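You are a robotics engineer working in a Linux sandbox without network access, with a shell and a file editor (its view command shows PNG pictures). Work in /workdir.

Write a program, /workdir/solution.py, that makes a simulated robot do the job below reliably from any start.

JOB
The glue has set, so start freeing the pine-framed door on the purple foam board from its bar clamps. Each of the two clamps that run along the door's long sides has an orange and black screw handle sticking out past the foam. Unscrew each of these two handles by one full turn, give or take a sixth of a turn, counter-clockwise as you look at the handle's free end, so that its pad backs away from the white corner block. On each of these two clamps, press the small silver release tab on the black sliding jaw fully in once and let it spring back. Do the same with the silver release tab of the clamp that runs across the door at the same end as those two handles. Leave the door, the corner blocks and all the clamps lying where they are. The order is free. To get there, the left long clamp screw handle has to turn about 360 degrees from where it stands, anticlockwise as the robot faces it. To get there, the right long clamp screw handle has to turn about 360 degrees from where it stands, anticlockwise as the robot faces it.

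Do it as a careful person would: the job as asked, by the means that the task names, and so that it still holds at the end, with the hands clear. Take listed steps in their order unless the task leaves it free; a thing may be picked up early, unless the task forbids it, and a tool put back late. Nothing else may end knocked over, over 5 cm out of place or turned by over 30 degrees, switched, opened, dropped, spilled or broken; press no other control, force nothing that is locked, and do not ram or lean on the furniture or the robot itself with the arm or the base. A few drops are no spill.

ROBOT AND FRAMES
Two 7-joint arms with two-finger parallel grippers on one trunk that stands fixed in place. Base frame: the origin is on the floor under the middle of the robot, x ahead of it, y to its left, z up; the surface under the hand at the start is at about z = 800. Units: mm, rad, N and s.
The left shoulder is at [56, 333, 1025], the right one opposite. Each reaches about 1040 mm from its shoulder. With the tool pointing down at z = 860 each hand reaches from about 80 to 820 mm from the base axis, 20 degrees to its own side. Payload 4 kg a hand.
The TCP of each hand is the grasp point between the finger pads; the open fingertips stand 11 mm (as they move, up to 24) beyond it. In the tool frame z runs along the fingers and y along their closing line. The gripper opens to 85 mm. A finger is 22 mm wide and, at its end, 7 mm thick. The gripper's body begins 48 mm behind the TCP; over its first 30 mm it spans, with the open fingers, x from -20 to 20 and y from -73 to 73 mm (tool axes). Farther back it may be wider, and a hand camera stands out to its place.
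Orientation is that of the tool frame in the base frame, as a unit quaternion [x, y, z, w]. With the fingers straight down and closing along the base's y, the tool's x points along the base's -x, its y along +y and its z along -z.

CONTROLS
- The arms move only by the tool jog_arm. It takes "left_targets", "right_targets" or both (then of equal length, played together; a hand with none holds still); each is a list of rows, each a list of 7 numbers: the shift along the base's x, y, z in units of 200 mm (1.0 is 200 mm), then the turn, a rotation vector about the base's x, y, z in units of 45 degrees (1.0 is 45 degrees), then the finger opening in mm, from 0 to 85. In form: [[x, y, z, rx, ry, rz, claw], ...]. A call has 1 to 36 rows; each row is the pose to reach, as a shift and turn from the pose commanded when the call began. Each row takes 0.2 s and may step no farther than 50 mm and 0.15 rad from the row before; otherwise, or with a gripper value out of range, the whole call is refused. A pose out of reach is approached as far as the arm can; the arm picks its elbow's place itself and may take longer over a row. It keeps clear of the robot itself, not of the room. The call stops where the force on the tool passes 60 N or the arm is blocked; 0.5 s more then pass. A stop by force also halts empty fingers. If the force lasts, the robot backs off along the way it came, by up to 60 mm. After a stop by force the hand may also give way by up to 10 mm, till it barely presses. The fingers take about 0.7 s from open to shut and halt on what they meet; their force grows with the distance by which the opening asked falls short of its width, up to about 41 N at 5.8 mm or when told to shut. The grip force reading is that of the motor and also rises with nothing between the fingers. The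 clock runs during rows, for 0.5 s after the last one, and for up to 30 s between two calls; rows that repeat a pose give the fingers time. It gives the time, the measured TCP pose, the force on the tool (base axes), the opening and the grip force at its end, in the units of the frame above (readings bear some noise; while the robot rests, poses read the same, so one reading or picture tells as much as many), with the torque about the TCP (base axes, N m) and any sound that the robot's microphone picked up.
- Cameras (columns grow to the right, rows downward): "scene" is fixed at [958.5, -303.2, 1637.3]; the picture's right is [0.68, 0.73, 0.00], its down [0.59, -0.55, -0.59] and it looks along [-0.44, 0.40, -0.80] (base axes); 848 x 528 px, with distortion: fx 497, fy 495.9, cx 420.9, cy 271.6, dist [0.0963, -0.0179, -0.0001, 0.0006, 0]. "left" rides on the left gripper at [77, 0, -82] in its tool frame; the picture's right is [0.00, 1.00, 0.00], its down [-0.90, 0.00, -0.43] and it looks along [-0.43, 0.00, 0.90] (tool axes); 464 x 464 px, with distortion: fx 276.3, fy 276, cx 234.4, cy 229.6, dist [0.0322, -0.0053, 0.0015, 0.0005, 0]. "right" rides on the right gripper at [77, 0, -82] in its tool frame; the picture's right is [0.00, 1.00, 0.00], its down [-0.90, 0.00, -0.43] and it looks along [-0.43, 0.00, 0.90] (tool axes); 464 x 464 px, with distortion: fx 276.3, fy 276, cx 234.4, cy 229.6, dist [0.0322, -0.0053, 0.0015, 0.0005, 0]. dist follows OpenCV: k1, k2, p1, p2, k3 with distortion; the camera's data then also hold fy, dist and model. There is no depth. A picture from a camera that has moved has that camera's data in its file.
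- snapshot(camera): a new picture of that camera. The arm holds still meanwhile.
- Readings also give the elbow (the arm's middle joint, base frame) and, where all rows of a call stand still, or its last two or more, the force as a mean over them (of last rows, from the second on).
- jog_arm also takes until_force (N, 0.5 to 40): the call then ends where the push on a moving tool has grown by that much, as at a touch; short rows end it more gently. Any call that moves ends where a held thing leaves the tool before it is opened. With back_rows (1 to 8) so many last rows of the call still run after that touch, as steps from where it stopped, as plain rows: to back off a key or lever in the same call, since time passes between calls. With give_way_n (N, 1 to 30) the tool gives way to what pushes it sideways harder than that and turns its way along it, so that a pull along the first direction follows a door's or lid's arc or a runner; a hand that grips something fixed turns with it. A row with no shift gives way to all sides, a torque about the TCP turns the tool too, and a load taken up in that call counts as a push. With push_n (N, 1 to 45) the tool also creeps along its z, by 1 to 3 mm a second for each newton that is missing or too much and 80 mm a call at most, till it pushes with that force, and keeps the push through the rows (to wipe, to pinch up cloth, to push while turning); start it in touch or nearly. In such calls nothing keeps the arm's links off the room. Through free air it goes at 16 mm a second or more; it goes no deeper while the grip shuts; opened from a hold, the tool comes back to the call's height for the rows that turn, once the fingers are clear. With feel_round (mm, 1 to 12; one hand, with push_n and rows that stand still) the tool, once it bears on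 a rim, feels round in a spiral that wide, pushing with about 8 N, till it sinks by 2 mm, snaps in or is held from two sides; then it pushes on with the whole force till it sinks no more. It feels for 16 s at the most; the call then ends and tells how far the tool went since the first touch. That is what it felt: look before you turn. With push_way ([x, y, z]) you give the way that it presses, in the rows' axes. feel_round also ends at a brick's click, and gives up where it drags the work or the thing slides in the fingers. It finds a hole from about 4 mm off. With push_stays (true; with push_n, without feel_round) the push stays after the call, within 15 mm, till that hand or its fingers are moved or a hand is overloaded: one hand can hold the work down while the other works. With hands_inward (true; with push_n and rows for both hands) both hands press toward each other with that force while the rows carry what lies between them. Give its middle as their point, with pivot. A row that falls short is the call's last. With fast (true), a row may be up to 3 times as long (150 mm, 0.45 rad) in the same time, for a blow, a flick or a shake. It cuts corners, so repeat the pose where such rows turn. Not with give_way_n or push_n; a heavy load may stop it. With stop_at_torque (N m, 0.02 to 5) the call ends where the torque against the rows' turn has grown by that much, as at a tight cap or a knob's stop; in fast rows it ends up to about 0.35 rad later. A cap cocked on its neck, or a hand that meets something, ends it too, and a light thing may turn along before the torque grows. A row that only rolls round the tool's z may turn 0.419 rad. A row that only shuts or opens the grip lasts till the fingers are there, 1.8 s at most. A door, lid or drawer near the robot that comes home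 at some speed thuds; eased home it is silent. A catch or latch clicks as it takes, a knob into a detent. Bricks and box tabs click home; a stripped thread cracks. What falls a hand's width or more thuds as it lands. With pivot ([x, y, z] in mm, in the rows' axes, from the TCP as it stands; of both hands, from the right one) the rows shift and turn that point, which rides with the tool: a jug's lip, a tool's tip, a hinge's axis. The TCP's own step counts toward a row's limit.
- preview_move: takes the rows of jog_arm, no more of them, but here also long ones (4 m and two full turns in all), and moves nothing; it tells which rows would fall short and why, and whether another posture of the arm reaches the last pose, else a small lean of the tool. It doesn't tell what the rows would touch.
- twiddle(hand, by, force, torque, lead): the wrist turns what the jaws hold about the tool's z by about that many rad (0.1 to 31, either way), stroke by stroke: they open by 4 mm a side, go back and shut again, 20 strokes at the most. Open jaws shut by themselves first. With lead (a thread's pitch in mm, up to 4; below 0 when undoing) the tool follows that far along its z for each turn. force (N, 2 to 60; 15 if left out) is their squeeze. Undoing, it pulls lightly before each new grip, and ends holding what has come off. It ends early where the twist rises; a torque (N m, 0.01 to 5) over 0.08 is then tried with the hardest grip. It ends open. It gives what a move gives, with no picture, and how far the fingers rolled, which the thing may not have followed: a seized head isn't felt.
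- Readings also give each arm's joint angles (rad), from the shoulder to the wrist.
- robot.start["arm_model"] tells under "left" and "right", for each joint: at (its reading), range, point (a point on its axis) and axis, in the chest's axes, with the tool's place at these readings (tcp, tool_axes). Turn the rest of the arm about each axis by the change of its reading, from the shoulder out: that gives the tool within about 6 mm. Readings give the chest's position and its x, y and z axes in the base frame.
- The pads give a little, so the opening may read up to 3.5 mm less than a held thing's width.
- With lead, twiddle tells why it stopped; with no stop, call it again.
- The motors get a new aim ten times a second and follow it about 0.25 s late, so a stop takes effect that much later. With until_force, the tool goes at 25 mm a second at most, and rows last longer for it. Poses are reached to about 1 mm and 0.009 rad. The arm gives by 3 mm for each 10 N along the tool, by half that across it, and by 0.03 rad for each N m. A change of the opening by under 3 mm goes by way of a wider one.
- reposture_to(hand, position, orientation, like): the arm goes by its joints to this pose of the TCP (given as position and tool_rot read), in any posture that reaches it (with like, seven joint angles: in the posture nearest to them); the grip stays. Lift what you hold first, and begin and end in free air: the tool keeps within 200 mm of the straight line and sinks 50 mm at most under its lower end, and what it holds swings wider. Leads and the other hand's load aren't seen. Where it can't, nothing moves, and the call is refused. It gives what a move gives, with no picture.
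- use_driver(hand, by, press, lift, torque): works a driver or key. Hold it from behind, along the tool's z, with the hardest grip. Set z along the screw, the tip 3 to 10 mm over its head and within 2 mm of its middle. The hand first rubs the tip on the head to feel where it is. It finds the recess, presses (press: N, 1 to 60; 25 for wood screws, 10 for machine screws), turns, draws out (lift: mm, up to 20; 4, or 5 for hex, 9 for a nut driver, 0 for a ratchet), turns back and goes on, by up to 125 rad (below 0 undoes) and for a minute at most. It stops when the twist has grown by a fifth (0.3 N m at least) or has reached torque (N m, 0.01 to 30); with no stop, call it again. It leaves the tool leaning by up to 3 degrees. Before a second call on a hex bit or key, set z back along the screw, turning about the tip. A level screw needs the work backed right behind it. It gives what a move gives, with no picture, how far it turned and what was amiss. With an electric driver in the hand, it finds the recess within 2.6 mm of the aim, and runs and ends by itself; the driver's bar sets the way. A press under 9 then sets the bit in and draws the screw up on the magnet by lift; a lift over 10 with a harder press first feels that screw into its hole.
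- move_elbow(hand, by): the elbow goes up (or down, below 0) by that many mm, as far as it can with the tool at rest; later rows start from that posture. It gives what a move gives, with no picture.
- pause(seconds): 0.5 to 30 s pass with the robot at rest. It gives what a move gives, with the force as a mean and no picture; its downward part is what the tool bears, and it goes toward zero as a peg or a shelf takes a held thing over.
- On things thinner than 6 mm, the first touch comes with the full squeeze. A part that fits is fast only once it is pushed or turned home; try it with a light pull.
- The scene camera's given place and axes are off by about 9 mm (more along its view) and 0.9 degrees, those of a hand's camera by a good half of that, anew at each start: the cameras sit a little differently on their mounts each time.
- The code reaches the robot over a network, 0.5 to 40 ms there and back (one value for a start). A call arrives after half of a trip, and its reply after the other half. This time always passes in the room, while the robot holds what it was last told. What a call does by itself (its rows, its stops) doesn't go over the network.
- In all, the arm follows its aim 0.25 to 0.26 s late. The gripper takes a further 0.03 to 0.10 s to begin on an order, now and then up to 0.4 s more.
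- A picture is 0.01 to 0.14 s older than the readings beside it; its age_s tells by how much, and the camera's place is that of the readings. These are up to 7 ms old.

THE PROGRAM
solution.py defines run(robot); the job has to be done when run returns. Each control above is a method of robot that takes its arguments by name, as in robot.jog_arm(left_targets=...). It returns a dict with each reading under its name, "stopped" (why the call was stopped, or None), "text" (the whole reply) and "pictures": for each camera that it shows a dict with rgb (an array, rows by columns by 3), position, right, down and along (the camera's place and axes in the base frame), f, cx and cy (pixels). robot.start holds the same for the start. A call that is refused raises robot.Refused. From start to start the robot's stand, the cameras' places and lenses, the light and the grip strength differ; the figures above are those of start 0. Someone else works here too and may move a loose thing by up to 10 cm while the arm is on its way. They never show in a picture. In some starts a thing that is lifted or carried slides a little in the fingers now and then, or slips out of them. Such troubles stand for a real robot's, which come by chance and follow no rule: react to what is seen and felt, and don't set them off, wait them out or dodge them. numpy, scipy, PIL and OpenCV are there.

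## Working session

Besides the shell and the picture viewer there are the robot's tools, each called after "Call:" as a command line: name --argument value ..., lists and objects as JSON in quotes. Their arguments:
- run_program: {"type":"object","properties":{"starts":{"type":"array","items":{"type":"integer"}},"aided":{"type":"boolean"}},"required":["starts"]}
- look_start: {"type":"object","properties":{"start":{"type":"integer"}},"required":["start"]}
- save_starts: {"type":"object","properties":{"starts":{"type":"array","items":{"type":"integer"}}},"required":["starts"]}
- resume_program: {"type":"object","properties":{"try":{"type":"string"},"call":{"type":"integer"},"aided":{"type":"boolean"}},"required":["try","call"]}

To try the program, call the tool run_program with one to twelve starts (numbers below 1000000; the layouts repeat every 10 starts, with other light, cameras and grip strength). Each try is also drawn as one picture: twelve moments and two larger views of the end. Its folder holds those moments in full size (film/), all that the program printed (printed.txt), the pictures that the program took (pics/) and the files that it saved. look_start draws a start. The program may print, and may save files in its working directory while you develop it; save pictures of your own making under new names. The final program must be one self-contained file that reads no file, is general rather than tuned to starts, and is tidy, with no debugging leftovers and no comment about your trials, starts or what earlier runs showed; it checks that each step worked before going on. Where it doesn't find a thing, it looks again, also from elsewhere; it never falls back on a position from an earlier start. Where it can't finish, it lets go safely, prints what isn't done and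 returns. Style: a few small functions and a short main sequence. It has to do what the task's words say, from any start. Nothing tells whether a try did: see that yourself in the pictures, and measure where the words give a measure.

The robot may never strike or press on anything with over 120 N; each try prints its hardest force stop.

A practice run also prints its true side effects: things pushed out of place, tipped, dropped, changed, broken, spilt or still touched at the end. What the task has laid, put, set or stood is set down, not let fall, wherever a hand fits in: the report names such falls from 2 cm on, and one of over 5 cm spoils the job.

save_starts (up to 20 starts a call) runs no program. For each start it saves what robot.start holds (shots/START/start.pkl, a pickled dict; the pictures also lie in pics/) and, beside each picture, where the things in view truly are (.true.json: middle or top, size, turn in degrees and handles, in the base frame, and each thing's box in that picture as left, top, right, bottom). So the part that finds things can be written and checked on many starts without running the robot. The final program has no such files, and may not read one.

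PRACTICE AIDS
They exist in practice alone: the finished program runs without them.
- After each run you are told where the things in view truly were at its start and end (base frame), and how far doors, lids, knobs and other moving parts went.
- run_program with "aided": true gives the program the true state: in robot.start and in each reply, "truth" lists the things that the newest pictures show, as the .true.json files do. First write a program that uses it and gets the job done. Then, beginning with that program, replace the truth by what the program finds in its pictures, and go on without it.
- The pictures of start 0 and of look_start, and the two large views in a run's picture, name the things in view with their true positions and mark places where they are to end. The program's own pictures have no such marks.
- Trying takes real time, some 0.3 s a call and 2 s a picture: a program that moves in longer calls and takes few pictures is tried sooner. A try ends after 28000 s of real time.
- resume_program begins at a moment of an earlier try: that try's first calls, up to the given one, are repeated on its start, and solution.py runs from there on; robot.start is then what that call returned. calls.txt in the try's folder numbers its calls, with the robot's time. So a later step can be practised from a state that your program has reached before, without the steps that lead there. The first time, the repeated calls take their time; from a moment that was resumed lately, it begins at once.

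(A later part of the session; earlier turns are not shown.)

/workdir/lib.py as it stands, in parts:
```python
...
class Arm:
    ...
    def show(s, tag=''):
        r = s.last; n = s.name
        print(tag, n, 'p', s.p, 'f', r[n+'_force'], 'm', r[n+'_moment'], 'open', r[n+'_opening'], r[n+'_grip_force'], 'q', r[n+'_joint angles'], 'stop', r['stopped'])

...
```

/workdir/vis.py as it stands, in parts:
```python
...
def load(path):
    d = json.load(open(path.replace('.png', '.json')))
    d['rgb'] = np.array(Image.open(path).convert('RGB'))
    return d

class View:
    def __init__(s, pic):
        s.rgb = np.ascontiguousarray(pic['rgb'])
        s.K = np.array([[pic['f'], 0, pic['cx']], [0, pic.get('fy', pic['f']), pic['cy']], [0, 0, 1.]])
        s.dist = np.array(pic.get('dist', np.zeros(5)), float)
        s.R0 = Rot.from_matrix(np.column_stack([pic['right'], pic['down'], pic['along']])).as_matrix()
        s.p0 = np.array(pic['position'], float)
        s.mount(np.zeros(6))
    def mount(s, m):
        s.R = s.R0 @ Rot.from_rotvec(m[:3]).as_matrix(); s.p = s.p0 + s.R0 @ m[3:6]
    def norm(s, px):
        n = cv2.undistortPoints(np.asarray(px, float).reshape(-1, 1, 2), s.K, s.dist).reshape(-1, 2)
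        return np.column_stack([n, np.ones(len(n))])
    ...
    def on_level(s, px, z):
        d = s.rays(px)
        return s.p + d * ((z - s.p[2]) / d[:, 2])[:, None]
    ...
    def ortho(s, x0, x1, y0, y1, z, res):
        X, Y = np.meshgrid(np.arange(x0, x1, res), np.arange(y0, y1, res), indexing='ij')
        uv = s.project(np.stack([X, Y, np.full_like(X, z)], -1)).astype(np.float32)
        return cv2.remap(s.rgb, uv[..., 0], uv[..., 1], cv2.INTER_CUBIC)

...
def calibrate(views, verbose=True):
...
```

View /workdir/v/m.png

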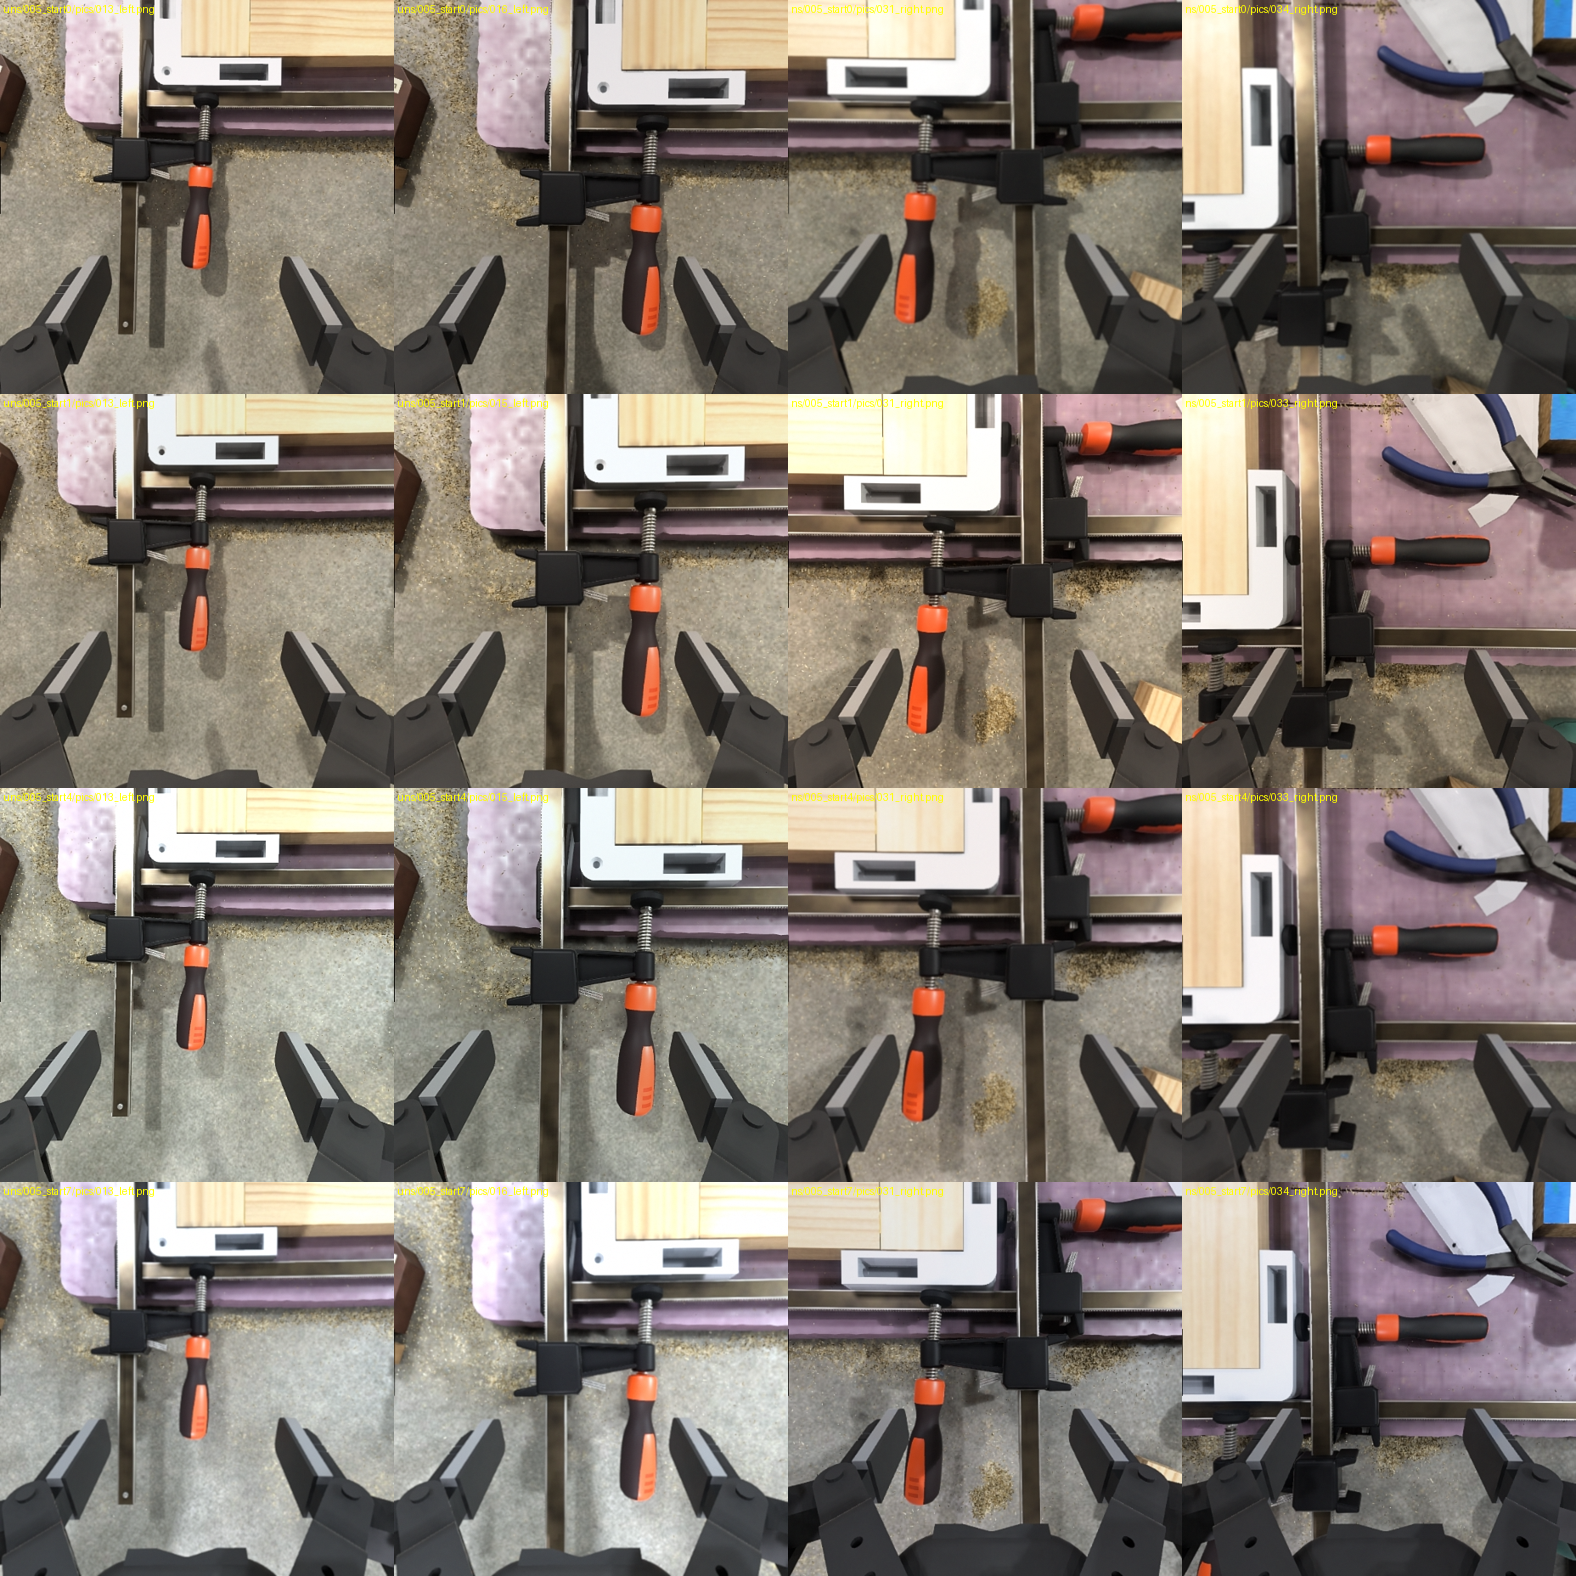

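```bash
cd /workdir; cat >> vis.py <<'EOF'

def features(v):
    g = cv2.createCLAHE(2.0, (4, 4)).apply(cv2.cvtColor(v.rgb, cv2.COLOR_RGB2GRAY))
    k, d = cv2.SIFT_create(2500, contrastThreshold=0.02, enable_precise_upscale=True).detectAndCompute(g, None)
    return np.array([a.pt for a in k]), d

def calib2(views, table=800.):
    F = [features(v) for v in views]
    I, J, A, B = [], [], [], []
    for i, j in itertools.combinations(range(len(views)), 2):
        m = [a for a, b in cv2.BFMatcher().knnMatch(F[i][1], F[j][1], k=2) if a.distance < 0.8 * b.distance]
        if len(m) < 5: continue
        a = F[i][0][[x.queryIdx for x in m]]; b = F[j][0][[x.trainIdx for x in m]]
        ok = (np.linalg.norm(views[i].on_level(a, table) - views[j].on_level(b, table), axis=1) < 45) & (np.linalg.norm(a - b, axis=1) > 3)
        I += [i] * ok.sum(); J += [j] * ok.sum(); A.append(views[i].norm(a)[ok]); B.append(views[j].norm(b)[ok])
    I, J, A, B = np.array(I), np.array(J), np.vstack(A), np.vstack(B)
    def res(m):
        for v in views: v.mount(m)
        R = np.array([v.R for v in views]); p = np.array([v.p for v in views])
        def hit(K, N):
            d = np.einsum('nij,nj->ni', R[K], N)
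            return p[K, :2] + d[:, :2] * ((m[6] - p[K, 2]) / d[:, 2])[:, None]
        return np.r_[np.linalg.norm(hit(I, A) - hit(J, B), axis=1) if 0 else (hit(I, A) - hit(J, B)).ravel(), m[:3] / 0.01 * .5, m[3:6] / 5 * .5]
    m = np.r_[np.zeros(6), table]
    for fs in (6, 2, 0.7):
        r = least_squares(res, m, loss='cauchy', f_scale=fs, x_scale=[.01] * 3 + [3] * 4); m = r.x
    e = np.linalg.norm(res(m)[:-6].reshape(-1, 2), axis=1)
    print('mount', np.degrees(m[:3]).round(2), m[3:].round(1), 'n', len(e), 'inl', (e < 1.5).sum(), 'med', np.median(e[e<1.5]).round(2))
    return m
EOF
cat > c1.py <<'EOF'
from vis import *
import pickle, time
M={}
for s in (0,1,2,3,4,7,9,11):
    for h in ('left','right'):
        if h=='left' and s in (2,3,9): continue
        V=[View(load(f)) for f in sorted(glob.glob(f'runs/005_start{s}/pics/*_{h}.png'))[1:7]]
        t=time.time(); print(s,h,end=' '); M[s,h]=calib2(V)
        if s in (0,7):
            m,_=calibrate(V,False); print('     epi', np.degrees(m[:3]).round(2), m[3:].round(1), time.time()-t)
pickle.dump(M,open('M.pkl','wb'))
EOF
python3 c1.py
```

```text
0 left mount [ 1.   -0.05 -0.33] [  2.   -4.4  -1.4 800.6] n 3565 inl 3348 med 0.52
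     epi [ 0.97 -0.09 -0.03] [ 2.2 -5.1 -1. ] 2.8879289627075195
0 right mount [-0.24  0.26  0.06] [  3.8   3.5   3.  800.7] n 3729 inl 3355 med 0.42
     epi [-0.29  0.22  0.29] [4.  3.1 2.9] 2.585709571838379
1 left mount [0.25 0.18 0.07] [ 1.400e+00  3.000e+00 -1.000e-01  8.003e+02] n 4014 inl 3750 med 0.28
1 right mount [-0.02 -0.19 -0.36] [ 8.000e-01 -6.700e+00 -1.800e+00  8.004e+02] n 3907 inl 3572 med 0.25
2 right mount [-0.26  0.27 -0.28] [-4.000e-01 -2.800e+00 -3.000e+00  8.002e+02] n 3634 inl 3261 med 0.35
3 right mount [-0.06 -0.09 -0.47] [-1.000e-01  1.000e-01  3.500e+00  8.005e+02] n 3396 inl 3007 med 0.37
4 left mount [ 0.14 -0.01 -0.22] [  5.5  -0.    4.2 799.8] n 3273 inl 3022 med 0.28
4 right mount [-0.07 -0.18  0.13] [-5.000e-01 -1.000e+00  7.600e+00  8.002e+02] n 3519 inl 3154 med 0.28
7 left mount [-0.09 -0.01  0.47] [  3.7   1.8  -3.7 800.3] n 2084 inl 1846 med 0.37
     epi [-0.11  0.02  0.28] [ 3.6  1.8 -3.5] 2.7616186141967773
7 right mount [0.2  0.21 0.21] [ -1.1   7.7  -6.2 800.8] n 3029 inl 2672 med 0.3
     epi [0.2 0.2 0.2] [-1.1  7.8 -6.6] 2.458754777908325
9 right mount [-0.27  0.33  0.26] [ -5.7  -1.1   3.7 800.3] n 3091 inl 2787 med 0.29
11 left mount [-0.06 -0.31  0.45] [ -2.6   2.4   1.7 800.2] n 2885 inl 2601 med 0.39
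11 right mount [-0.4  -0.02 -0.65] [-2.200e+00 -7.000e-01 -3.300e+00  8.001e+02] n 3520 inl 3197 med 0.46
```

```bash
cd /workdir; cat > o2.py <<'EOF'
from vis import *
import pickle
from PIL import ImageDraw
M=pickle.load(open('M.pkl','rb'))
def off(s): return {0:(0,0),1:(50,-50),2:(0,-50)}[(s%10)%3]
def panel(h,k,x0,x1,y0,y1,z,res=0.2):
    acc=[]
    for (s,hh),m in M.items():
        if hh!=h: continue
        v=View(load(sorted(glob.glob(f'runs/005_start{s}/pics/*_{h}.png'))[k])); v.mount(m); dx,dy=off(s)
        acc.append(v.ortho(x0+dx,x1+dx-1e-6,y0+dy,y1+dy-1e-6,z,res).astype(float))
    o=np.mean(acc,0)
    o=(255*(o/255.)**0.55).astype(np.uint8)
    im=Image.fromarray(o); d=ImageDraw.Draw(im)
    for x in range(int(np.ceil(x0/10))*10,x1,10):
        d.text((2,(x-x0)/res-5),str(x),fill=(0,255,0))
        for y in range(int(np.ceil(y0/10))*10,y1,10): d.ellipse([(y-y0)/res-1,(x-x0)/res-1,(y-y0)/res+1,(x-x0)/res+1],fill=(0,255,255))
    for y in range(int(np.ceil(y0/10))*10,y1,10):
        d.text(((y-y0)/res-10,2),str(y),fill=(0,255,0))
    return im
W=Image.new('RGB',(1420,1150))
W.paste(panel('left',6,660,740,200,340,862),(0,0))
W.paste(panel('right',6,670,750,-200,-60,862),(710,0))
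W.paste(panel('right',7,725,860,-245,-145,846),(0,410))
W.paste(panel('right',5,585,730,-110,-50,852),(510,410))
W.paste(panel('left',5,580,725,205,325,852),(820,410))
W.save('v/m.png')
EOF
python3 o2.py
```

```text
(no output)
```

View /workdir/v/m.png

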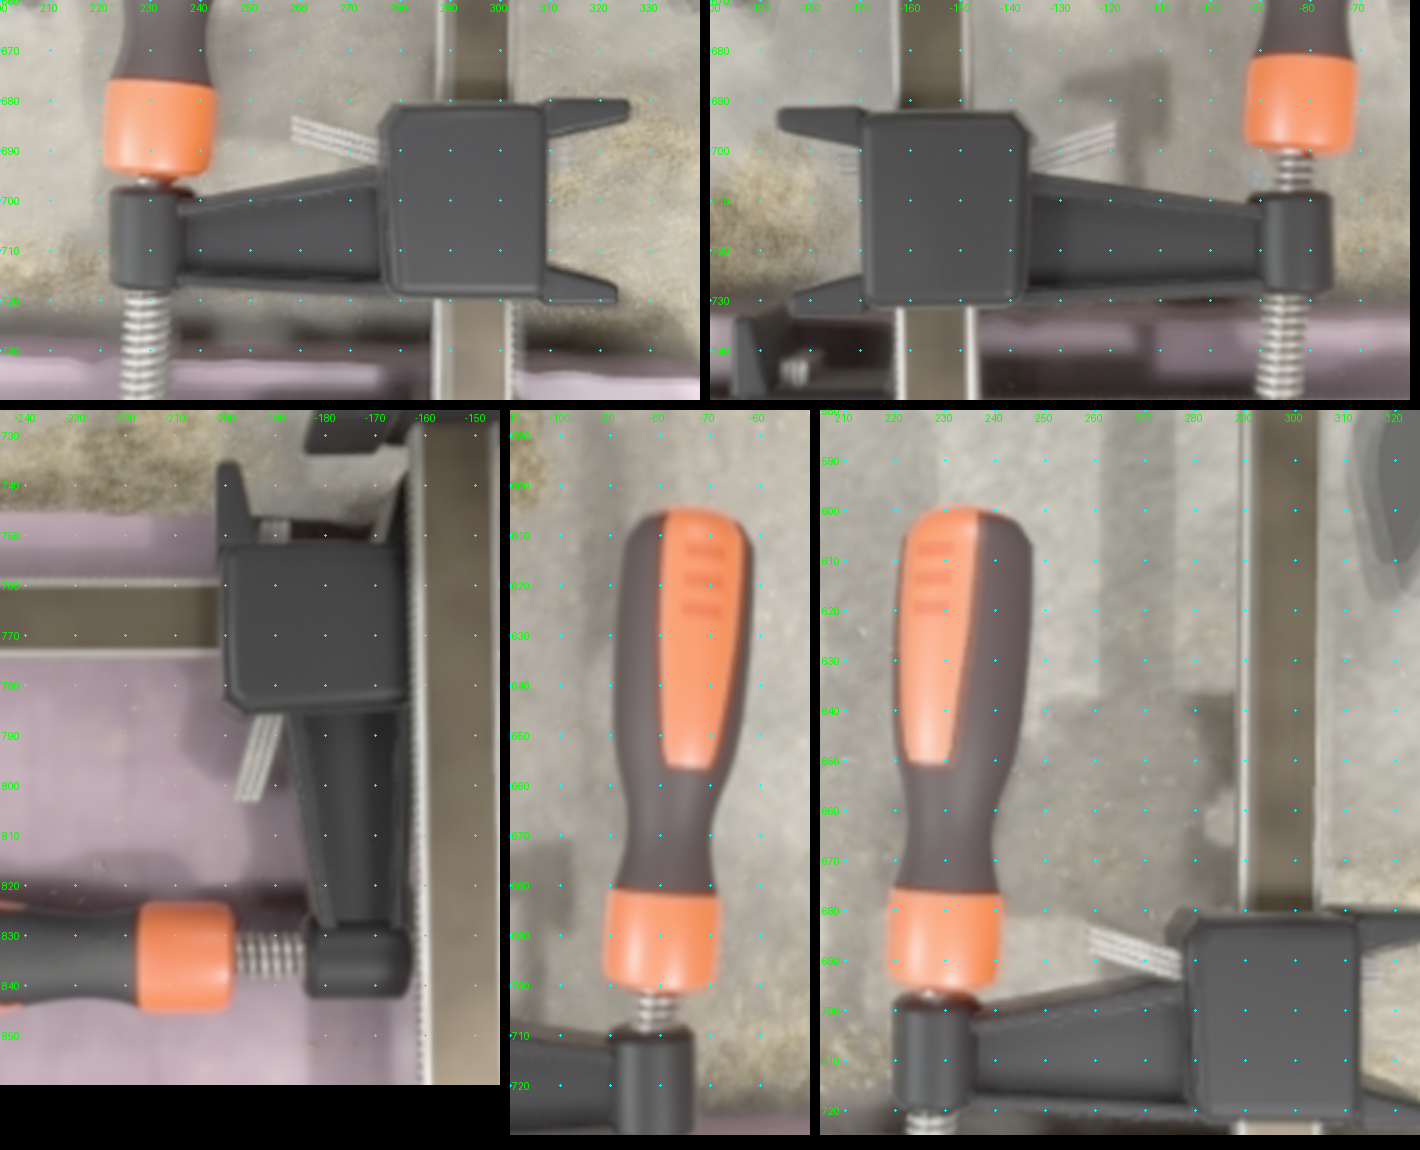

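```bash
cd /workdir; cat > main.py <<'EOF'
"""Start freeing a glued door from its bar clamps.

Each long clamp's release tab is pinched against its jaw and its screw is undone by one
turn; the tab of the cross clamp at the same end is pushed in. Units: mm, N and degrees.
"""
import itertools
from collections import namedtuple

import cv2
import numpy as np
from scipy.optimize import least_squares
from scipy.spatial.transform import Rotation

AHEAD, LEFT, UP = np.eye(3)
BENCH_Z = 800.0                         # rough heights, for a first look only
CLAMP_Z = BENCH_Z + 50.0
CAMERA_AT = np.array([77.0, 0.0, -82.0])
CAMERA_TURN = Rotation.from_matrix(np.array([[0, 1, 0], [-0.903, 0, -0.43], [-0.43, 0, 0.903]]).T)
SHUT_TIP, OPEN_TIP = 24.5, 22.5         # fingertips beyond the TCP: shut, and at CLEAR_GAP
FINGER_WIDTH = 22.0
CLEAR_GAP = 50.0                        # an opening that passes over a handle or a jaw

# A handle: radius along its screw, from the middle of the orange collar toward the pad.
PROFILE = np.array([(-86.5, 8.0), (-83, 11.8), (-79, 13.3), (-70, 13.6), (-50, 13.2), (-40, 12.3),
                    (-30, 10.0), (-20, 8.7), (-10, 10.3), (-9.9, 11.6), (9.9, 11.6)])
GRIP_AT, STRIPE_HALF_ANGLE = -62.0, 32.0
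# A sliding jaw from the middle of its body: along the bar toward the pad, then toward the screw.
JAW_EDGE = np.array([(-0.5, 55), (-7, 16.5), (-15, 16.5), (-19.2, 13.5), (-19.2, -16.5), (-20, -33),
                     (-16.5, -33), (-13, -16.5), (11, -16.5)])
JAW_FROM_COLLAR = (20.0, 66.0)
TAB_REACH, TAB_OUT, TAB_IN, JAW_BACK = 33.5, -17.5, -9.8, 20.2
TAB_TOP, JAW_TOP = 8.0, 10.0            # above the screw's axis

ORANGE, DARK, SOLID = range(3)
HANDLE_SCORE, JAW_SCORE = 0.08, 0.12    # the least match that counts as found

Handle = namedtuple("Handle", "collar yaw score")
Jaw = namedtuple("Jaw", "middle along inward score")


class NotDone(Exception):
    """A step did not work."""


def unit(vector):
    return np.asarray(vector, float) / np.linalg.norm(vector)


def heading(yaw):
    return np.array([np.cos(np.radians(yaw)), np.sin(np.radians(yaw)), 0.0])


def turn_about(axis, angle):
    return Rotation.from_rotvec(np.radians(angle) * np.asarray(axis))


def frame(z, y):
    """The orientation with this z axis whose y axis is nearest to y."""
    z = unit(z)
    y = unit(y - z * (y @ z))
    return Rotation.from_matrix(np.column_stack([np.cross(y, z), y, z]))


# ---------------------------------------------------------------- seeing

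class View:
    """A picture with its camera's geometry and maps of how orange and how dark it is."""

    def __init__(self, picture, mount=np.zeros(6)):
        self.rgb = np.ascontiguousarray(picture["rgb"])
        self.lens = np.array([[picture["f"], 0, picture["cx"]],
                              [0, picture.get("fy", picture["f"]), picture["cy"]], [0, 0, 1.0]])
        self.dist = np.array(picture.get("dist", np.zeros(5)), float)
        self.given = (np.array(picture["position"], float),
                      np.column_stack([picture["right"], picture["down"], picture["along"]]))
        self.remount(mount)
        red, green, blue = cv2.split(cv2.GaussianBlur(self.rgb.astype(np.float32), (0, 0), 0.7))
        total = red + green + blue
        orange = np.clip((red - 1.15 * np.maximum(green, blue)) / (total + 15) / 0.2, 0, 1)
        dark = np.clip(1 - total / np.percentile(total, 60), 0, 1)
        self.maps = cv2.merge([orange, dark, np.maximum(0.7 * orange, dark)])

    def remount(self, mount):
        """Correct the camera's given pose by a turn and a shift in its own axes."""
        place, axes = self.given
        self.place = place + axes @ mount[3:6]
        self.axes = axes @ Rotation.from_rotvec(mount[:3]).as_matrix()

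    def rays(self, pixels):
        """Pixels as directions in the camera's axes."""
        flat = cv2.undistortPoints(pixels.reshape(-1, 1, 2), self.lens, self.dist).reshape(-1, 2)
        return np.column_stack([flat, np.ones(len(flat))])

    def on_level(self, rays, height):
        ways = rays @ self.axes.T
        return self.place[:2] + ways[:, :2] * (height - self.place[2]) / ways[:, 2:]

    def sample(self, points):
        """The maps' values at a grid of points in the base frame; zero out of view."""
        x, y, z = np.moveaxis((points - self.place) @ self.axes, -1, 0)
        x, y = x / np.maximum(z, 1), y / np.maximum(z, 1)
        r2 = np.minimum(x * x + y * y, 2.0)
        k1, k2, p1, p2, k3 = self.dist
        swell = 1 + r2 * (k1 + r2 * (k2 + r2 * k3))
        u = (x * swell + 2 * p1 * x * y + p2 * (r2 + 2 * x * x)) * self.lens[0, 0] + self.lens[0, 2]
        v = (y * swell + 2 * p2 * x * y + p1 * (r2 + 2 * y * y)) * self.lens[1, 1] + self.lens[1, 2]
        return cv2.remap(self.maps, *np.clip([u, v], -9, 9999).astype(np.float32), cv2.INTER_LINEAR)


def shared_specks(views):
    """For each pair of views, the rays to the specks of the bench that both show."""
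    sift, even = cv2.SIFT_create(2500, contrastThreshold=0.02), cv2.createCLAHE(2.0, (4, 4))
    found = [(view, *sift.detectAndCompute(even.apply(cv2.cvtColor(view.rgb, cv2.COLOR_RGB2GRAY)), None))
             for view in views]
    found = [entry for entry in found if len(entry[1]) > 20]
    for (one, keys, marks), (other, other_keys, other_marks) in itertools.combinations(found, 2):
        pixels = np.array([(keys[best.queryIdx].pt, other_keys[best.trainIdx].pt)
                           for best, second in cv2.BFMatcher().knnMatch(marks, other_marks, k=2)
                           if best.distance < 0.8 * second.distance])
        if len(pixels):
            rays, other_rays = one.rays(pixels[:, 0] - 0.25), other.rays(pixels[:, 1] - 0.25)
            apart = np.linalg.norm(one.on_level(rays, BENCH_Z) - other.on_level(other_rays, BENCH_Z), axis=1)
            keep = (apart < 50) & (np.linalg.norm(pixels[:, 0] - pixels[:, 1], axis=1) > 3)
            yield one, rays[keep], other, other_rays[keep]


def fit_mount(views):
    """How a hand camera sits on its mount: the correction that makes its views of the bench agree."""
    pairs = list(shared_specks(views))

    def misfit(guess):
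        for view in views:
            view.remount(guess)
        gaps = [(one.on_level(rays, guess[6]) - other.on_level(other_rays, guess[6])).ravel()
                for one, rays, other, other_rays in pairs]
        return np.concatenate(gaps + [guess[:3] * 50, guess[3:6] * 0.1])

    guess = np.append(np.zeros(6), BENCH_Z)
    for scale in (6.0, 2.0, 0.7):
        guess = least_squares(misfit, guess, loss="cauchy", f_scale=scale, x_scale=[0.01] * 3 + [3] * 4).x
    agreeing = (np.linalg.norm(misfit(guess)[:-6].reshape(-1, 2), axis=1) < 1.5).sum()
    if agreeing < 100:
        raise NotDone("the hand camera's views do not agree")
    return guess[:6]


def edge_band(outline, depth, mirror=1):
    """Points on both sides of an anticlockwise outline, weighted up inside and down outside."""
    points, weights = [], []
    for start, end in zip(outline[:-1], outline[1:]):
        line = np.linspace(start, end, int(4 * np.linalg.norm(end - start)) + 1)
        inward = unit([start[1] - end[1], end[0] - start[0]])
        for offset in np.linspace(-depth, depth, 20):
            points.append((line + offset * inward) * (1, mirror))
            weights.append(np.full(len(line), np.sign(offset)))
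    weights = np.concatenate(weights)
    return np.vstack(points), 2 * weights / len(weights)


def handle_shape(depth):
    collar = np.array([(-1, -1), (1, -1), (1, 1), (-1, 1), (-1, -1)]) * PROFILE[-1]
    whole = np.vstack([PROFILE[::-1], PROFILE * (1, -1)])
    return [(ORANGE, *edge_band(collar, depth)), (SOLID, *edge_band(whole, depth))]


def match(view, shape, centre, span, yaws, step):
    """Yield (place, yaw, score) of a shape on the level of centre and within span of it, best first."""
    half = int(max(np.linalg.norm(points, axis=1).max() for _, points, _ in shape) / step) + 1
    count = int(span / step)
    ticks = np.arange(-count - half, count + half + 1) * step
    maps = cv2.split(view.sample(centre + np.stack(np.meshgrid(ticks, ticks, [0], indexing="ij"), -1)[:, :, 0]))
    bins = (np.arange(-half, half + 2) - 0.5) * step
    scores = np.ones((len(yaws), 2 * count + 1, 2 * count + 1), np.float32)
    for score, yaw in zip(scores, yaws):
        for channel, points, weights in shape:
            x, y = turn_about(UP, yaw).as_matrix()[:2, :2] @ points.T
            kernel = np.histogram2d(x, y, bins, weights=weights)[0].astype(np.float32)
            score *= np.maximum(cv2.matchTemplate(maps[channel], kernel, cv2.TM_CCORR), 0)
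    apart = int(40 / step)
    while True:
        which, row, column = np.unravel_index(scores.argmax(), scores.shape)
        yield centre + step * np.array([row - count, column - count, 0]), yaws[which], scores[which, row, column]
        scores[:, max(row - apart, 0):row + apart, max(column - apart, 0):column + apart] = 0


def spot_handles(view, centre, span, yaws):
    """The rough places of all handles in a view, best first."""
    found = itertools.starmap(Handle, match(view, handle_shape(7), centre, span, yaws, 2.5))
    return list(itertools.takewhile(lambda handle: handle.score > HANDLE_SCORE, found))


def fit_handle(view, near):
    """The exact place of a handle that lies near the given one."""
    handle = Handle(*next(match(view, handle_shape(2.5), near.collar, 14, near.yaw + np.arange(-9, 9.1), 0.5)))
    if handle.score < HANDLE_SCORE:
        raise NotDone("the handle is not in view")
    return handle


def fit_jaw(view, handle):
    """The sliding jaw that carries a handle, on whichever side of it the bar runs."""
    axis, jaws = heading(handle.yaw), []
    for side in (1, -1):
        guess = (handle.collar + JAW_FROM_COLLAR[0] * axis - side * JAW_FROM_COLLAR[1] * np.cross(UP, axis)
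                 + JAW_TOP * UP)
        shape = [(DARK, *edge_band(JAW_EDGE, 3, side))]
        top, yaw, score = next(match(view, shape, guess, 16, handle.yaw + np.arange(-8, 8.1), 0.5))
        jaws.append(Jaw(top - JAW_TOP * UP, heading(yaw), side * np.cross(UP, heading(yaw)), score))
    jaw = max(jaws, key=lambda each: each.score)
    if jaw.score < JAW_SCORE:
        raise NotDone("the sliding jaw is not in view")
    return jaw


def axis_height(views, handle):
    """The height at which the views' sightings of a handle's axis meet."""
    across = np.cross(UP, heading(handle.yaw))
    rows, sides = [], []
    for view in views:
        seen = fit_handle(view, handle)
        point = seen.collar + GRIP_AT / 2 * heading(seen.yaw)
        slope = (point - view.place) @ across / (point - view.place)[2]
        rows.append([1, -slope])
        sides.append(point @ across - slope * point[2])
    return np.linalg.lstsq(np.array(rows), np.array(sides), rcond=None)[0][1]


def stripe_angle(view, handle):
    """How far, in the undoing sense, the handle's two opposite orange stripes stand from upright (0 to 180)."""
    axis = heading(handle.yaw)
    across = np.cross(UP, axis)
    sight = view.place - handle.collar
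    angles = np.degrees(np.arctan2(sight @ across, sight @ UP)) + np.arange(-68, 69, 2.0)
    outward = np.outer(np.cos(np.radians(angles)), UP) + np.outer(np.sin(np.radians(angles)), across)
    skin = np.array([handle.collar + s * axis + np.interp(s, *PROFILE.T) * outward for s in range(-76, -46, 2)])
    seen = view.sample(skin)[..., ORANGE].mean(axis=0)
    tries = np.arange(180.0)
    off_stripe = np.abs((angles - tries[:, None] + 90) % 180 - 90)
    expected = np.clip((STRIPE_HALF_ANGLE - off_stripe) / 10 + 0.5, 0, 1)
    return tries[((expected - seen) ** 2).sum(axis=1).argmin()]
EOF
cat > t1.py <<'EOF'
import pickle, time, sys, glob
from main import *
import vis
np.set_printoptions(precision=1, suppress=True)
def off(s): return np.array({0:(0,0,0),1:(50,-50,0),2:(0,-50,0)}[(s%10)%3])
import main; main.HANDLE_SCORE=0.02
for s in range(20):
    d=pickle.load(open(f'shots/{s}/start.pkl','rb'))
    t=time.time()
    H=spot_handles(View(d['pictures']['scene']),np.array([700,0,850.]),600,np.arange(-180,180,10))
    print(s,round(time.time()-t,1),[( (h.collar-off(s))[:2].round().astype(int).tolist(),int(h.yaw),round(float(h.score),2)) for h in H[:5]])
EOF
python3 t1.py
```

```text
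0 0.4 [([690, -70], 0, 0.27), ([688, 235], 0, 0.13), ([615, -62], 170, 0.13), ([838, -198], 80, 0.13), ([640, 235], -180, 0.1)]
1 0.3 [([830, -228], 90, 0.23), ([678, 210], 0, 0.12), ([678, -122], 0, 0.08), ([602, -122], -170, 0.06), ([600, 208], -180, 0.06)]
2 0.3 [([828, -218], 90, 0.22), ([672, 225], 0, 0.17), ([675, -92], 0, 0.15), ([595, -92], -180, 0.11), ([828, -292], -90, 0.08)]
3 0.3 [([685, -82], -10, 0.21), ([832, -210], 80, 0.16), ([610, -70], 170, 0.15), ([682, 230], 0, 0.15), ([638, 230], -180, 0.12)]
4 0.3 [([688, -55], 0, 0.22), ([832, -188], 90, 0.17), ([615, -48], 170, 0.12), ([682, 262], 0, 0.09), ([635, 262], -180, 0.07)]
5 0.3 [([685, -75], 0, 0.29), ([612, -65], 170, 0.14), ([682, 228], 0, 0.1), ([830, -205], 80, 0.1), ([608, 240], 170, 0.06)]
6 0.3 [([858, -200], 90, 0.26), ([705, 230], 0, 0.23), ([708, -78], 0, 0.18), ([632, -78], -180, 0.13), ([628, 230], -180, 0.09)]
7 0.3 [([832, -175], 90, 0.24), ([682, 240], 0, 0.24), ([688, -62], 0, 0.13), ([612, -65], -180, 0.1), ([832, -242], -90, 0.07)]
8 0.3 [([845, -195], 90, 0.23), ([692, 235], 0, 0.22), ([692, -80], 0, 0.11), ([618, -80], -180, 0.1), ([845, -270], -90, 0.09)]
9 0.3 [([705, 218], 0, 0.3), ([865, -212], 90, 0.22), ([708, -92], 0, 0.16), ([632, -90], -180, 0.14), ([655, 218], -180, 0.12)]
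10 0.3 [([682, -98], 0, 0.25), ([610, -90], 170, 0.12), ([680, 200], -10, 0.1), ([830, -228], -90, 0.1), ([632, 208], -180, 0.07)]
11 0.3 [([690, -70], 0, 0.18), ([618, -60], 170, 0.11), ([838, -202], 90, 0.1), ([688, 232], 0, 0.08), ([638, 248], 170, 0.06)]
12 0.3 [([838, -232], 90, 0.26), ([680, 210], 0, 0.18), ([680, -120], 0, 0.09), ([635, -120], -180, 0.08), ([602, 208], -180, 0.07)]
13 0.3 [([845, -210], 90, 0.34), ([698, 228], 0, 0.23), ([692, -85], -10, 0.16), ([615, -78], -180, 0.12), ([620, 230], -180, 0.11)]
14 0.3 [([858, -215], 90, 0.23), ([708, 222], 0, 0.19), ([710, -95], -10, 0.09), ([632, -98], -180, 0.08), ([860, -290], -90, 0.07)]
15 0.3 [([830, -175], 90, 0.27), ([680, 240], 0, 0.24), ([685, -62], 0, 0.14), ([608, -65], -180, 0.1), ([605, 240], -180, 0.09)]
16 0.3 [([698, 235], 0, 0.28), ([838, -198], 90, 0.22), ([698, -80], -10, 0.17), ([622, -78], -180, 0.13), ([620, 235], -180, 0.1)]
17 0.3 [([695, -80], 0, 0.23), ([692, 225], 0, 0.22), ([842, -205], 90, 0.13), ([622, -72], 170, 0.13), ([640, 225], -180, 0.11)]
18 0.4 [([845, -210], 90, 0.22), ([682, 210], 0, 0.14), ([692, -98], 10, 0.09), ([618, -112], -170, 0.06), ([848, -285], -90, 0.05)]
19 0.3 [([832, -198], 90, 0.29), ([672, 238], 0, 0.23), ([678, -75], 0, 0.2), ([600, -72], -180, 0.15), ([592, 240], -180, 0.13)]
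```

```bash
cd /workdir; cat > t2.py <<'EOF'
import pickle, time, sys, glob
from main import *
import vis
np.set_printoptions(precision=1, suppress=True)
def off(s): return np.array({0:(0,0,0),1:(50,-50,0),2:(0,-50,0)}[(s%10)%3])
import main; main.HANDLE_SCORE=0.005; main.JAW_SCORE=0
for s in range(20):
    d=pickle.load(open(f'shots/{s}/start.pkl','rb'))
    H=spot_handles(View(d['pictures']['scene']),np.array([700,0,850.]),600,np.arange(-40,41,10))
    print(s,[round(float(h.score),2) for h in H[:3]],[(h.collar-off(s))[:2].round().astype(int).tolist() for h in H[2:3]],end='; ')
print()
M=pickle.load(open('M.pkl','rb'))
for (s,h),m in M.items():
    V=[View(vis.load(f),m[:6]) for f in sorted(glob.glob(f'runs/005_start{s}/pics/*_{h}.png'))]
    def do(top,side,jv,c,yaws):
        H=spot_handles(top,c+off(s),120,yaws)
        a=H[0]; z=axis_height([top,side],a)
        a=fit_handle(top,a._replace(collar=np.r_[a.collar[:2],z]))
        j0=fit_jaw(top,a); j=fit_jaw(jv,a)
        print(s,h[0],[round(float(x.score),2) for x in H[:2]],a.collar-off(s),a.yaw,round(float(a.score),2),'|',j0.middle[:2]-off(s)[:2],j.middle[:2]-off(s)[:2],round(np.degrees(np.arctan2(*j.along[1::-1]))),round(float(j.score),2),stripe_angle(top,a),stripe_angle(side,a))
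    t=time.time()
    do(V[5],V[4],V[6],np.array([670,230 if h=='left' else -80,850.]),np.arange(-40,41,10))
    if h=='right': do(V[7],V[9],V[7],np.array([810,-210,850.]),np.arange(60,121,10))
print(time.time()-t)
EOF
python3 t2.py
```

```text
0 [0.27, 0.13, 0.09] [[612, 240]]; 1 [0.12, 0.08, 0.08] [[830, -222]]; 2 [0.17, 0.15, 0.05] [[628, -92]]; 3 [0.21, 0.15, 0.06] [[610, 235]]; 4 [0.22, 0.09, 0.06] [[835, -188]]; 5 [0.29, 0.1, 0.07] [[830, -205]]; 6 [0.23, 0.18, 0.05] [[662, -78]]; 7 [0.24, 0.13, 0.04] [[832, -175]]; 8 [0.22, 0.11, 0.04] [[648, -82]]; 9 [0.3, 0.16, 0.06] [[658, 218]]; 10 [0.25, 0.1, 0.07] [[605, 212]]; 11 [0.18, 0.08, 0.06] [[840, -202]]; 12 [0.18, 0.09, 0.05] [[838, -235]]; 13 [0.23, 0.16, 0.07] [[848, -210]]; 14 [0.19, 0.09, 0.05] [[860, -202]]; 15 [0.24, 0.14, 0.04] [[830, -175]]; 16 [0.28, 0.17, 0.05] [[838, -195]]; 17 [0.23, 0.22, 0.05] [[842, -205]]; 18 [0.14, 0.09, 0.06] [[845, -202]]; 19 [0.23, 0.2, 0.08] [[630, -72]]; 
0 l [0.18, 0.04] [685.  230.  851.2] -3.0 0.16 | [697.9 292.9] [699.4 292.9] 0 0.41 148.0 151.0
0 r [0.26, 0.05] [690.5 -80.  854.8] -4.0 0.23 | [ 708.8 -151.2] [ 710.8 -152.7] 1 0.38 17.0 23.0
0 r [0.28, 0.02] [ 835.  -208.5  839.5] 90.0 0.13 | [ 763.5 -184.5] [ 763.5 -184.5] 85 0.15 117.0 87.0
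1 l [0.19, 0.04] [685.5 230.  851.3] -3.0 0.19 | [698.4 293.4] [699.9 293.4] 0 0.42 147.0 150.0
1 r [0.2, 0.04] [690.5 -79.5 853.7] -4.0 0.2 | [ 709.3 -151.7] [ 711.3 -153.2] 1 0.39 16.0 24.0
1 r [0.25, 0.02] [ 835.5 -208.5  838.2] 90.0 0.15 | [ 764. -184.] [ 764. -184.] 85 0.18 113.0 86.0
2 r [0.26, 0.05] [691.  -80.  852.4] -4.0 0.23 | [ 710.8 -152.7] [ 712.3 -153.2] 1 0.34 18.0 18.0
2 r [0.24, 0.03] [ 835.5 -208.5  840.7] 90.0 0.11 | [ 755.5 -204.5] [ 755.5 -204.5] 95 0.14 118.0 84.0
3 r [0.23, 0.05] [690.5 -79.5 853.7] -4.0 0.2 | [ 709.3 -151.2] [ 711.3 -152.2] 1 0.43 22.0 28.0
3 r [0.29, 0.02] [ 835.  -208.   838.6] 90.0 0.16 | [ 764.  -182.5] [ 764.  -182.5] 89 0.17 112.0 83.0
4 l [0.19, 0.04] [685.  229.5 853.7] -4.0 0.18 | [698.1 291.9] [699.6 292.4] 0 0.41 147.0 144.0
4 r [0.21, 0.05] [690.5 -80.  853.7] -4.0 0.2 | [ 708.8 -151.7] [ 710.8 -152.7] 1 0.41 21.0 24.0
4 r [0.31, 0.03] [ 835.5 -208.   839. ] 90.0 0.21 | [ 764.5 -184. ] [ 764.5 -184. ] 85 0.2 116.0 88.0
7 l [0.2, 0.04] [686.  231.  854.9] -3.0 0.16 | [698.9 293.4] [700.4 294.4] 0 0.38 153.0 149.0
7 r [0.22, 0.05] [691.5 -79.5 853.6] -4.0 0.22 | [ 708.3 -151.2] [ 711.3 -152.2] 1 0.43 20.0 24.0
7 r [0.33, 0.03] [ 834.5 -208.   842.6] 89.0 0.19 | [ 762.9 -182.4] [ 762.9 -182.4] 89 0.19 112.0 85.0
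9 r [0.26, 0.05] [690.5 -80.  853.8] -4.0 0.26 | [ 708.8 -152.7] [ 711.3 -152.7] 1 0.46 18.0 26.0
9 r [0.32, 0.02] [ 834.5 -208.   840.8] 90.0 0.17 | [ 764.  -182.5] [ 764.  -182.5] 89 0.21 112.0 87.0
11 l [0.25, 0.04] [685.5 229.  854.9] -4.0 0.2 | [698.1 291.9] [700.1 292.4] 0 0.41 151.0 148.0
11 r [0.22, 0.05] [691.  -79.5 853.7] -4.0 0.22 | [ 709.3 -150.7] [ 711.3 -152.7] 1 0.44 19.0 23.0
11 r [0.31, 0.02] [ 835.  -208.   840.2] 90.0 0.2 | [ 764. -183.] [ 764. -183.] 89 0.18 80.0 87.0
1.4747226238250732
```

```bash
cd /workdir; cat > o3.py <<'EOF'
from vis import *
import pickle
M=pickle.load(open('M.pkl','rb'))
def off(s): return {0:(0,0),1:(50,-50),2:(0,-50)}[(s%10)%3]
rows=[]
for k in (7,8):
  ims=[]
  for s in (0,1,2,3,4,7,9,11):
    v=View(load(sorted(glob.glob(f'runs/005_start{s}/pics/*_right.png'))[k])); v.mount(M[s,'right']); dx,dy=off(s)
    o=v.ortho(725+dx,855+dx,-235+dy,-150+dy,847,0.5)
    ims.append((255*(o/255.)**0.7).astype(np.uint8))
  rows.append(np.hstack(ims))
Image.fromarray(np.vstack(rows)).save('v/m.png')
EOF
python3 o3.py
```

```text
(no output)
```

View /workdir/v/m.png

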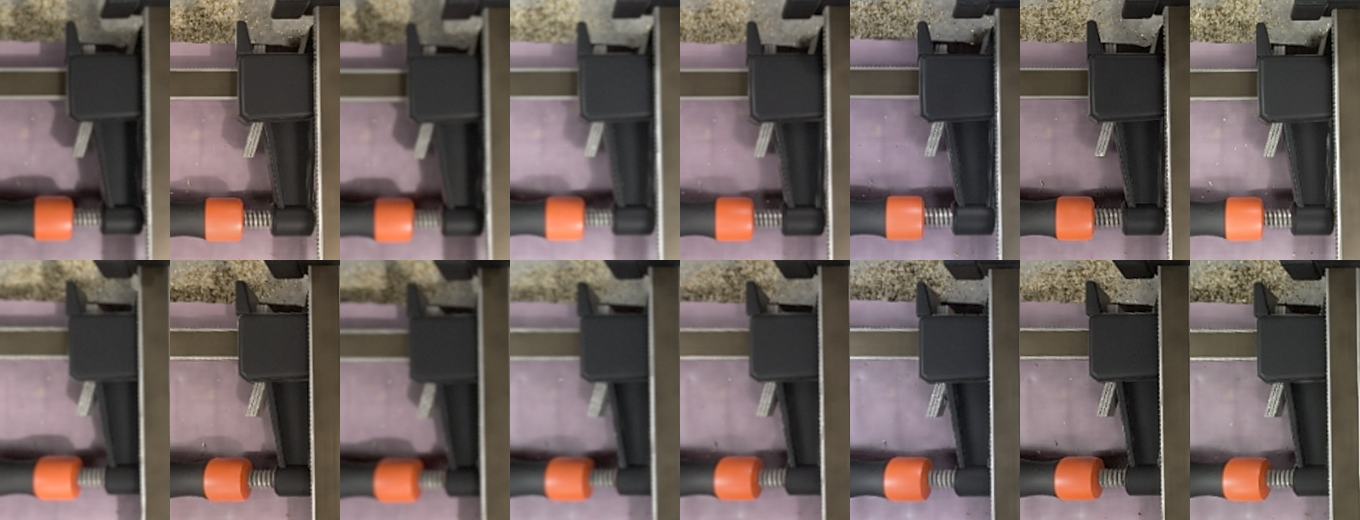

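```bash
cd /workdir; python3 - <<'EOF'
s=open('main.py').read()
s=s.replace('''JAW_EDGE = np.array([(-0.5, 55), (-7, 16.5), (-15, 16.5), (-19.2, 13.5), (-19.2, -16.5), (-20, -33),
                     (-16.5, -33), (-13, -16.5), (11, -16.5)])''','''JAW_EDGE = np.array([(-0.5, 55), (-7, 16.5), (-15, 16.5), (-19.2, 13.5), (-19.2, -16.5), (-20, -33),
                     (-16.5, -33), (-14, -21)])
TAB_EDGE = np.array([(-12.8, 19), (-17, 33.7), (-12.2, 35), (-10, 27)])''')
s=s.replace('''        dark = np.clip(1 - total / np.percentile(total, 60), 0, 1)
''','''        dark = np.clip(np.log(np.percentile(total, 70) / (total + 10)) / 1.5, -0.2, 1)
''')
s=s.replace('''        shape = [(DARK, *edge_band(JAW_EDGE, 3, side))]
''','''        shape = [(DARK, *edge_band([JAW_EDGE, TAB_EDGE], 2.5, side))]
''')
s=s.replace('''def edge_band(outline, depth, mirror=1):
    """Points on both sides of an anticlockwise outline, weighted up inside and down outside."""
    points, weights = [], []
    for start, end in zip(outline[:-1], outline[1:]):''','''def edge_band(outlines, depth, mirror=1):
    """Points on both sides of some outlines, weighted up on their left and down on their right."""
    points, weights = [], []
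    for start, end in itertools.chain(*map(itertools.pairwise, outlines)):''')
s=s.replace('edge_band(collar, depth)','edge_band([collar], depth)').replace('edge_band(whole, depth)','edge_band([whole], depth)')
s=s.replace('''    ticks = np.arange(-count - half, count + half + 1) * step
    maps = cv2.split(view.sample(centre + np.stack(np.meshgrid(ticks, ticks, [0], indexing="ij"), -1)[:, :, 0]))
''','''    maps = cv2.split(view.sample(level_grid(centre, count + half, step)))
''')
s=s.replace('''def match(view''','''def level_grid(centre, count, step):
    ticks = np.arange(-count, count + 1) * step
    return centre + np.stack(np.meshgrid(ticks, ticks, [0], indexing="ij"), -1)[:, :, 0]


def match(view''')
s=s.replace('''        seen = fit_handle(view, handle)
        point = seen.collar + GRIP_AT / 2 * heading(seen.yaw)
''','''        grid = level_grid(fit_handle(view, handle).collar, 40, 0.5)
        point = grid[view.sample(grid)[..., ORANGE] > 0.5].mean(axis=0)
''')
open('main.py','w').write(s)
s=open('t2.py').read()
s=s.replace("for s in range(20):","for s in range(20 if len(sys.argv)>1 else 0):").replace("do(V[7],V[9],V[7]","do(V[7],V[9],V[7]")
open('t2.py','w').write(s)
EOF
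python3 t2.py 1
```

```text
0 [0.3, 0.15, 0.08] [[612, 238]]; 1 [0.15, 0.11, 0.08] [[830, -222]]; 2 [0.2, 0.18, 0.06] [[628, -92]]; 3 [0.23, 0.17, 0.06] [[830, -208]]; 4 [0.25, 0.11, 0.06] [[838, -190]]; 5 [0.32, 0.12, 0.07] [[830, -205]]; 6 [0.27, 0.2, 0.06] [[858, -202]]; 7 [0.28, 0.16, 0.06] [[832, -175]]; 8 [0.25, 0.13, 0.05] [[845, -195]]; 9 [0.32, 0.18, 0.06] [[658, 218]]; 10 [0.26, 0.11, 0.06] [[830, -230]]; 11 [0.21, 0.1, 0.07] [[840, -202]]; 12 [0.21, 0.11, 0.06] [[838, -235]]; 13 [0.25, 0.18, 0.08] [[845, -210]]; 14 [0.22, 0.13, 0.06] [[858, -202]]; 15 [0.27, 0.17, 0.06] [[830, -175]]; 16 [0.32, 0.21, 0.05] [[838, -195]]; 17 [0.25, 0.24, 0.07] [[842, -205]]; 18 [0.15, 0.11, 0.08] [[845, -202]]; 19 [0.25, 0.22, 0.08] [[630, -72]]; 
0 l [0.21, 0.04] [685.  230.  852.6] -3.0 0.19 | [698.4 291.4] [699.4 292.4] 1 0.47 148.0 147.0
0 r [0.29, 0.05] [690.5 -79.5 854.6] -4.0 0.25 | [ 709.3 -151.2] [ 710.8 -152.7] 1 0.45 15.0 19.0
0 r [0.29, 0.03] [ 836.5 -209.5  834.1] 91.0 0.12 | [ 768.2 -181.7] [ 768.2 -181.7] 90 0.24 90.0 88.0
1 l [0.21, 0.04] [685.  230.  854.5] -3.0 0.21 | [697.9 290.4] [699.9 291.9] 0 0.45 147.0 143.0
1 r [0.23, 0.04] [690.5 -80.  851.1] -4.0 0.24 | [ 709.8 -148.2] [ 710.8 -153.2] 0 0.43 19.0 20.0
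1 r [0.28, 0.02] [ 836.  -208.5  836.7] 90.0 0.14 | [ 769.  -181.5] [ 769.  -181.5] 90 0.27 115.0 86.0
2 r [0.28, 0.05] [691.  -80.  853.1] -4.0 0.25 | [ 710.8 -151.7] [ 712.3 -152.7] 1 0.43 18.0 20.0
2 r [0.26, 0.03] [ 837.  -209.5  834.8] 90.0 0.11 | [ 769.  -181.5] [ 769.  -181.5] 90 0.23 119.0 81.0
3 r [0.25, 0.05] [690.5 -79.5 849.2] -4.0 0.23 | [ 709.8 -148.2] [ 711.3 -152.2] 1 0.44 22.0 19.0
3 r [0.32, 0.03] [ 835.5 -208.   836.3] 90.0 0.15 | [ 768.5 -181.5] [ 768.5 -181.5] 90 0.28 111.0 82.0
4 l [0.21, 0.04] [685.  229.5 853. ] -4.0 0.21 | [698.6 290.9] [699.6 292.4] 0 0.43 147.0 146.0
4 r [0.23, 0.05] [690.5 -80.  852.8] -4.0 0.25 | [ 708.8 -147.2] [ 711.3 -152.2] 1 0.44 21.0 22.0
4 r [0.34, 0.03] [ 836.  -208.5  837.2] 90.0 0.2 | [ 769.  -181.5] [ 769.  -181.5] 90 0.27 83.0 86.0
7 l [0.22, 0.03] [686. 231. 854.] -3.0 0.19 | [699.4 292.9] [700.4 294.4] 1 0.38 151.0 151.0
7 r [0.24, 0.05] [691.5 -79.5 852.1] -4.0 0.28 | [ 708.8 -147.2] [ 711.3 -152.2] 1 0.44 20.0 22.0
7 r [0.35, 0.04] [ 834.5 -208.   840.4] 89.0 0.19 | [ 769.4 -180.9] [ 769.4 -180.9] 90 0.28 110.0 81.0
9 r [0.27, 0.05] [690.5 -80.  849.2] -4.0 0.3 | [ 709.3 -148.2] [ 711.3 -152.7] 1 0.43 18.0 17.0
9 r [0.35, 0.02] [ 836.  -209.   835.1] 90.0 0.16 | [ 768.5 -181. ] [ 768.5 -181. ] 90 0.29 114.0 84.0
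11 l [0.27, 0.04] [685.5 229.5 854.5] -3.0 0.23 | [698.4 290.9] [699.9 292.4] 0 0.42 155.0 150.0
11 r [0.23, 0.05] [691.  -79.5 852.5] -4.0 0.27 | [ 709.3 -146.7] [ 711.3 -152.7] 1 0.46 19.0 20.0
11 r [0.33, 0.03] [ 835.5 -208.   837.6] 90.0 0.21 | [ 769.5 -182. ] [ 769.5 -182. ] 90 0.27 81.0 85.0
1.3989861011505127
```

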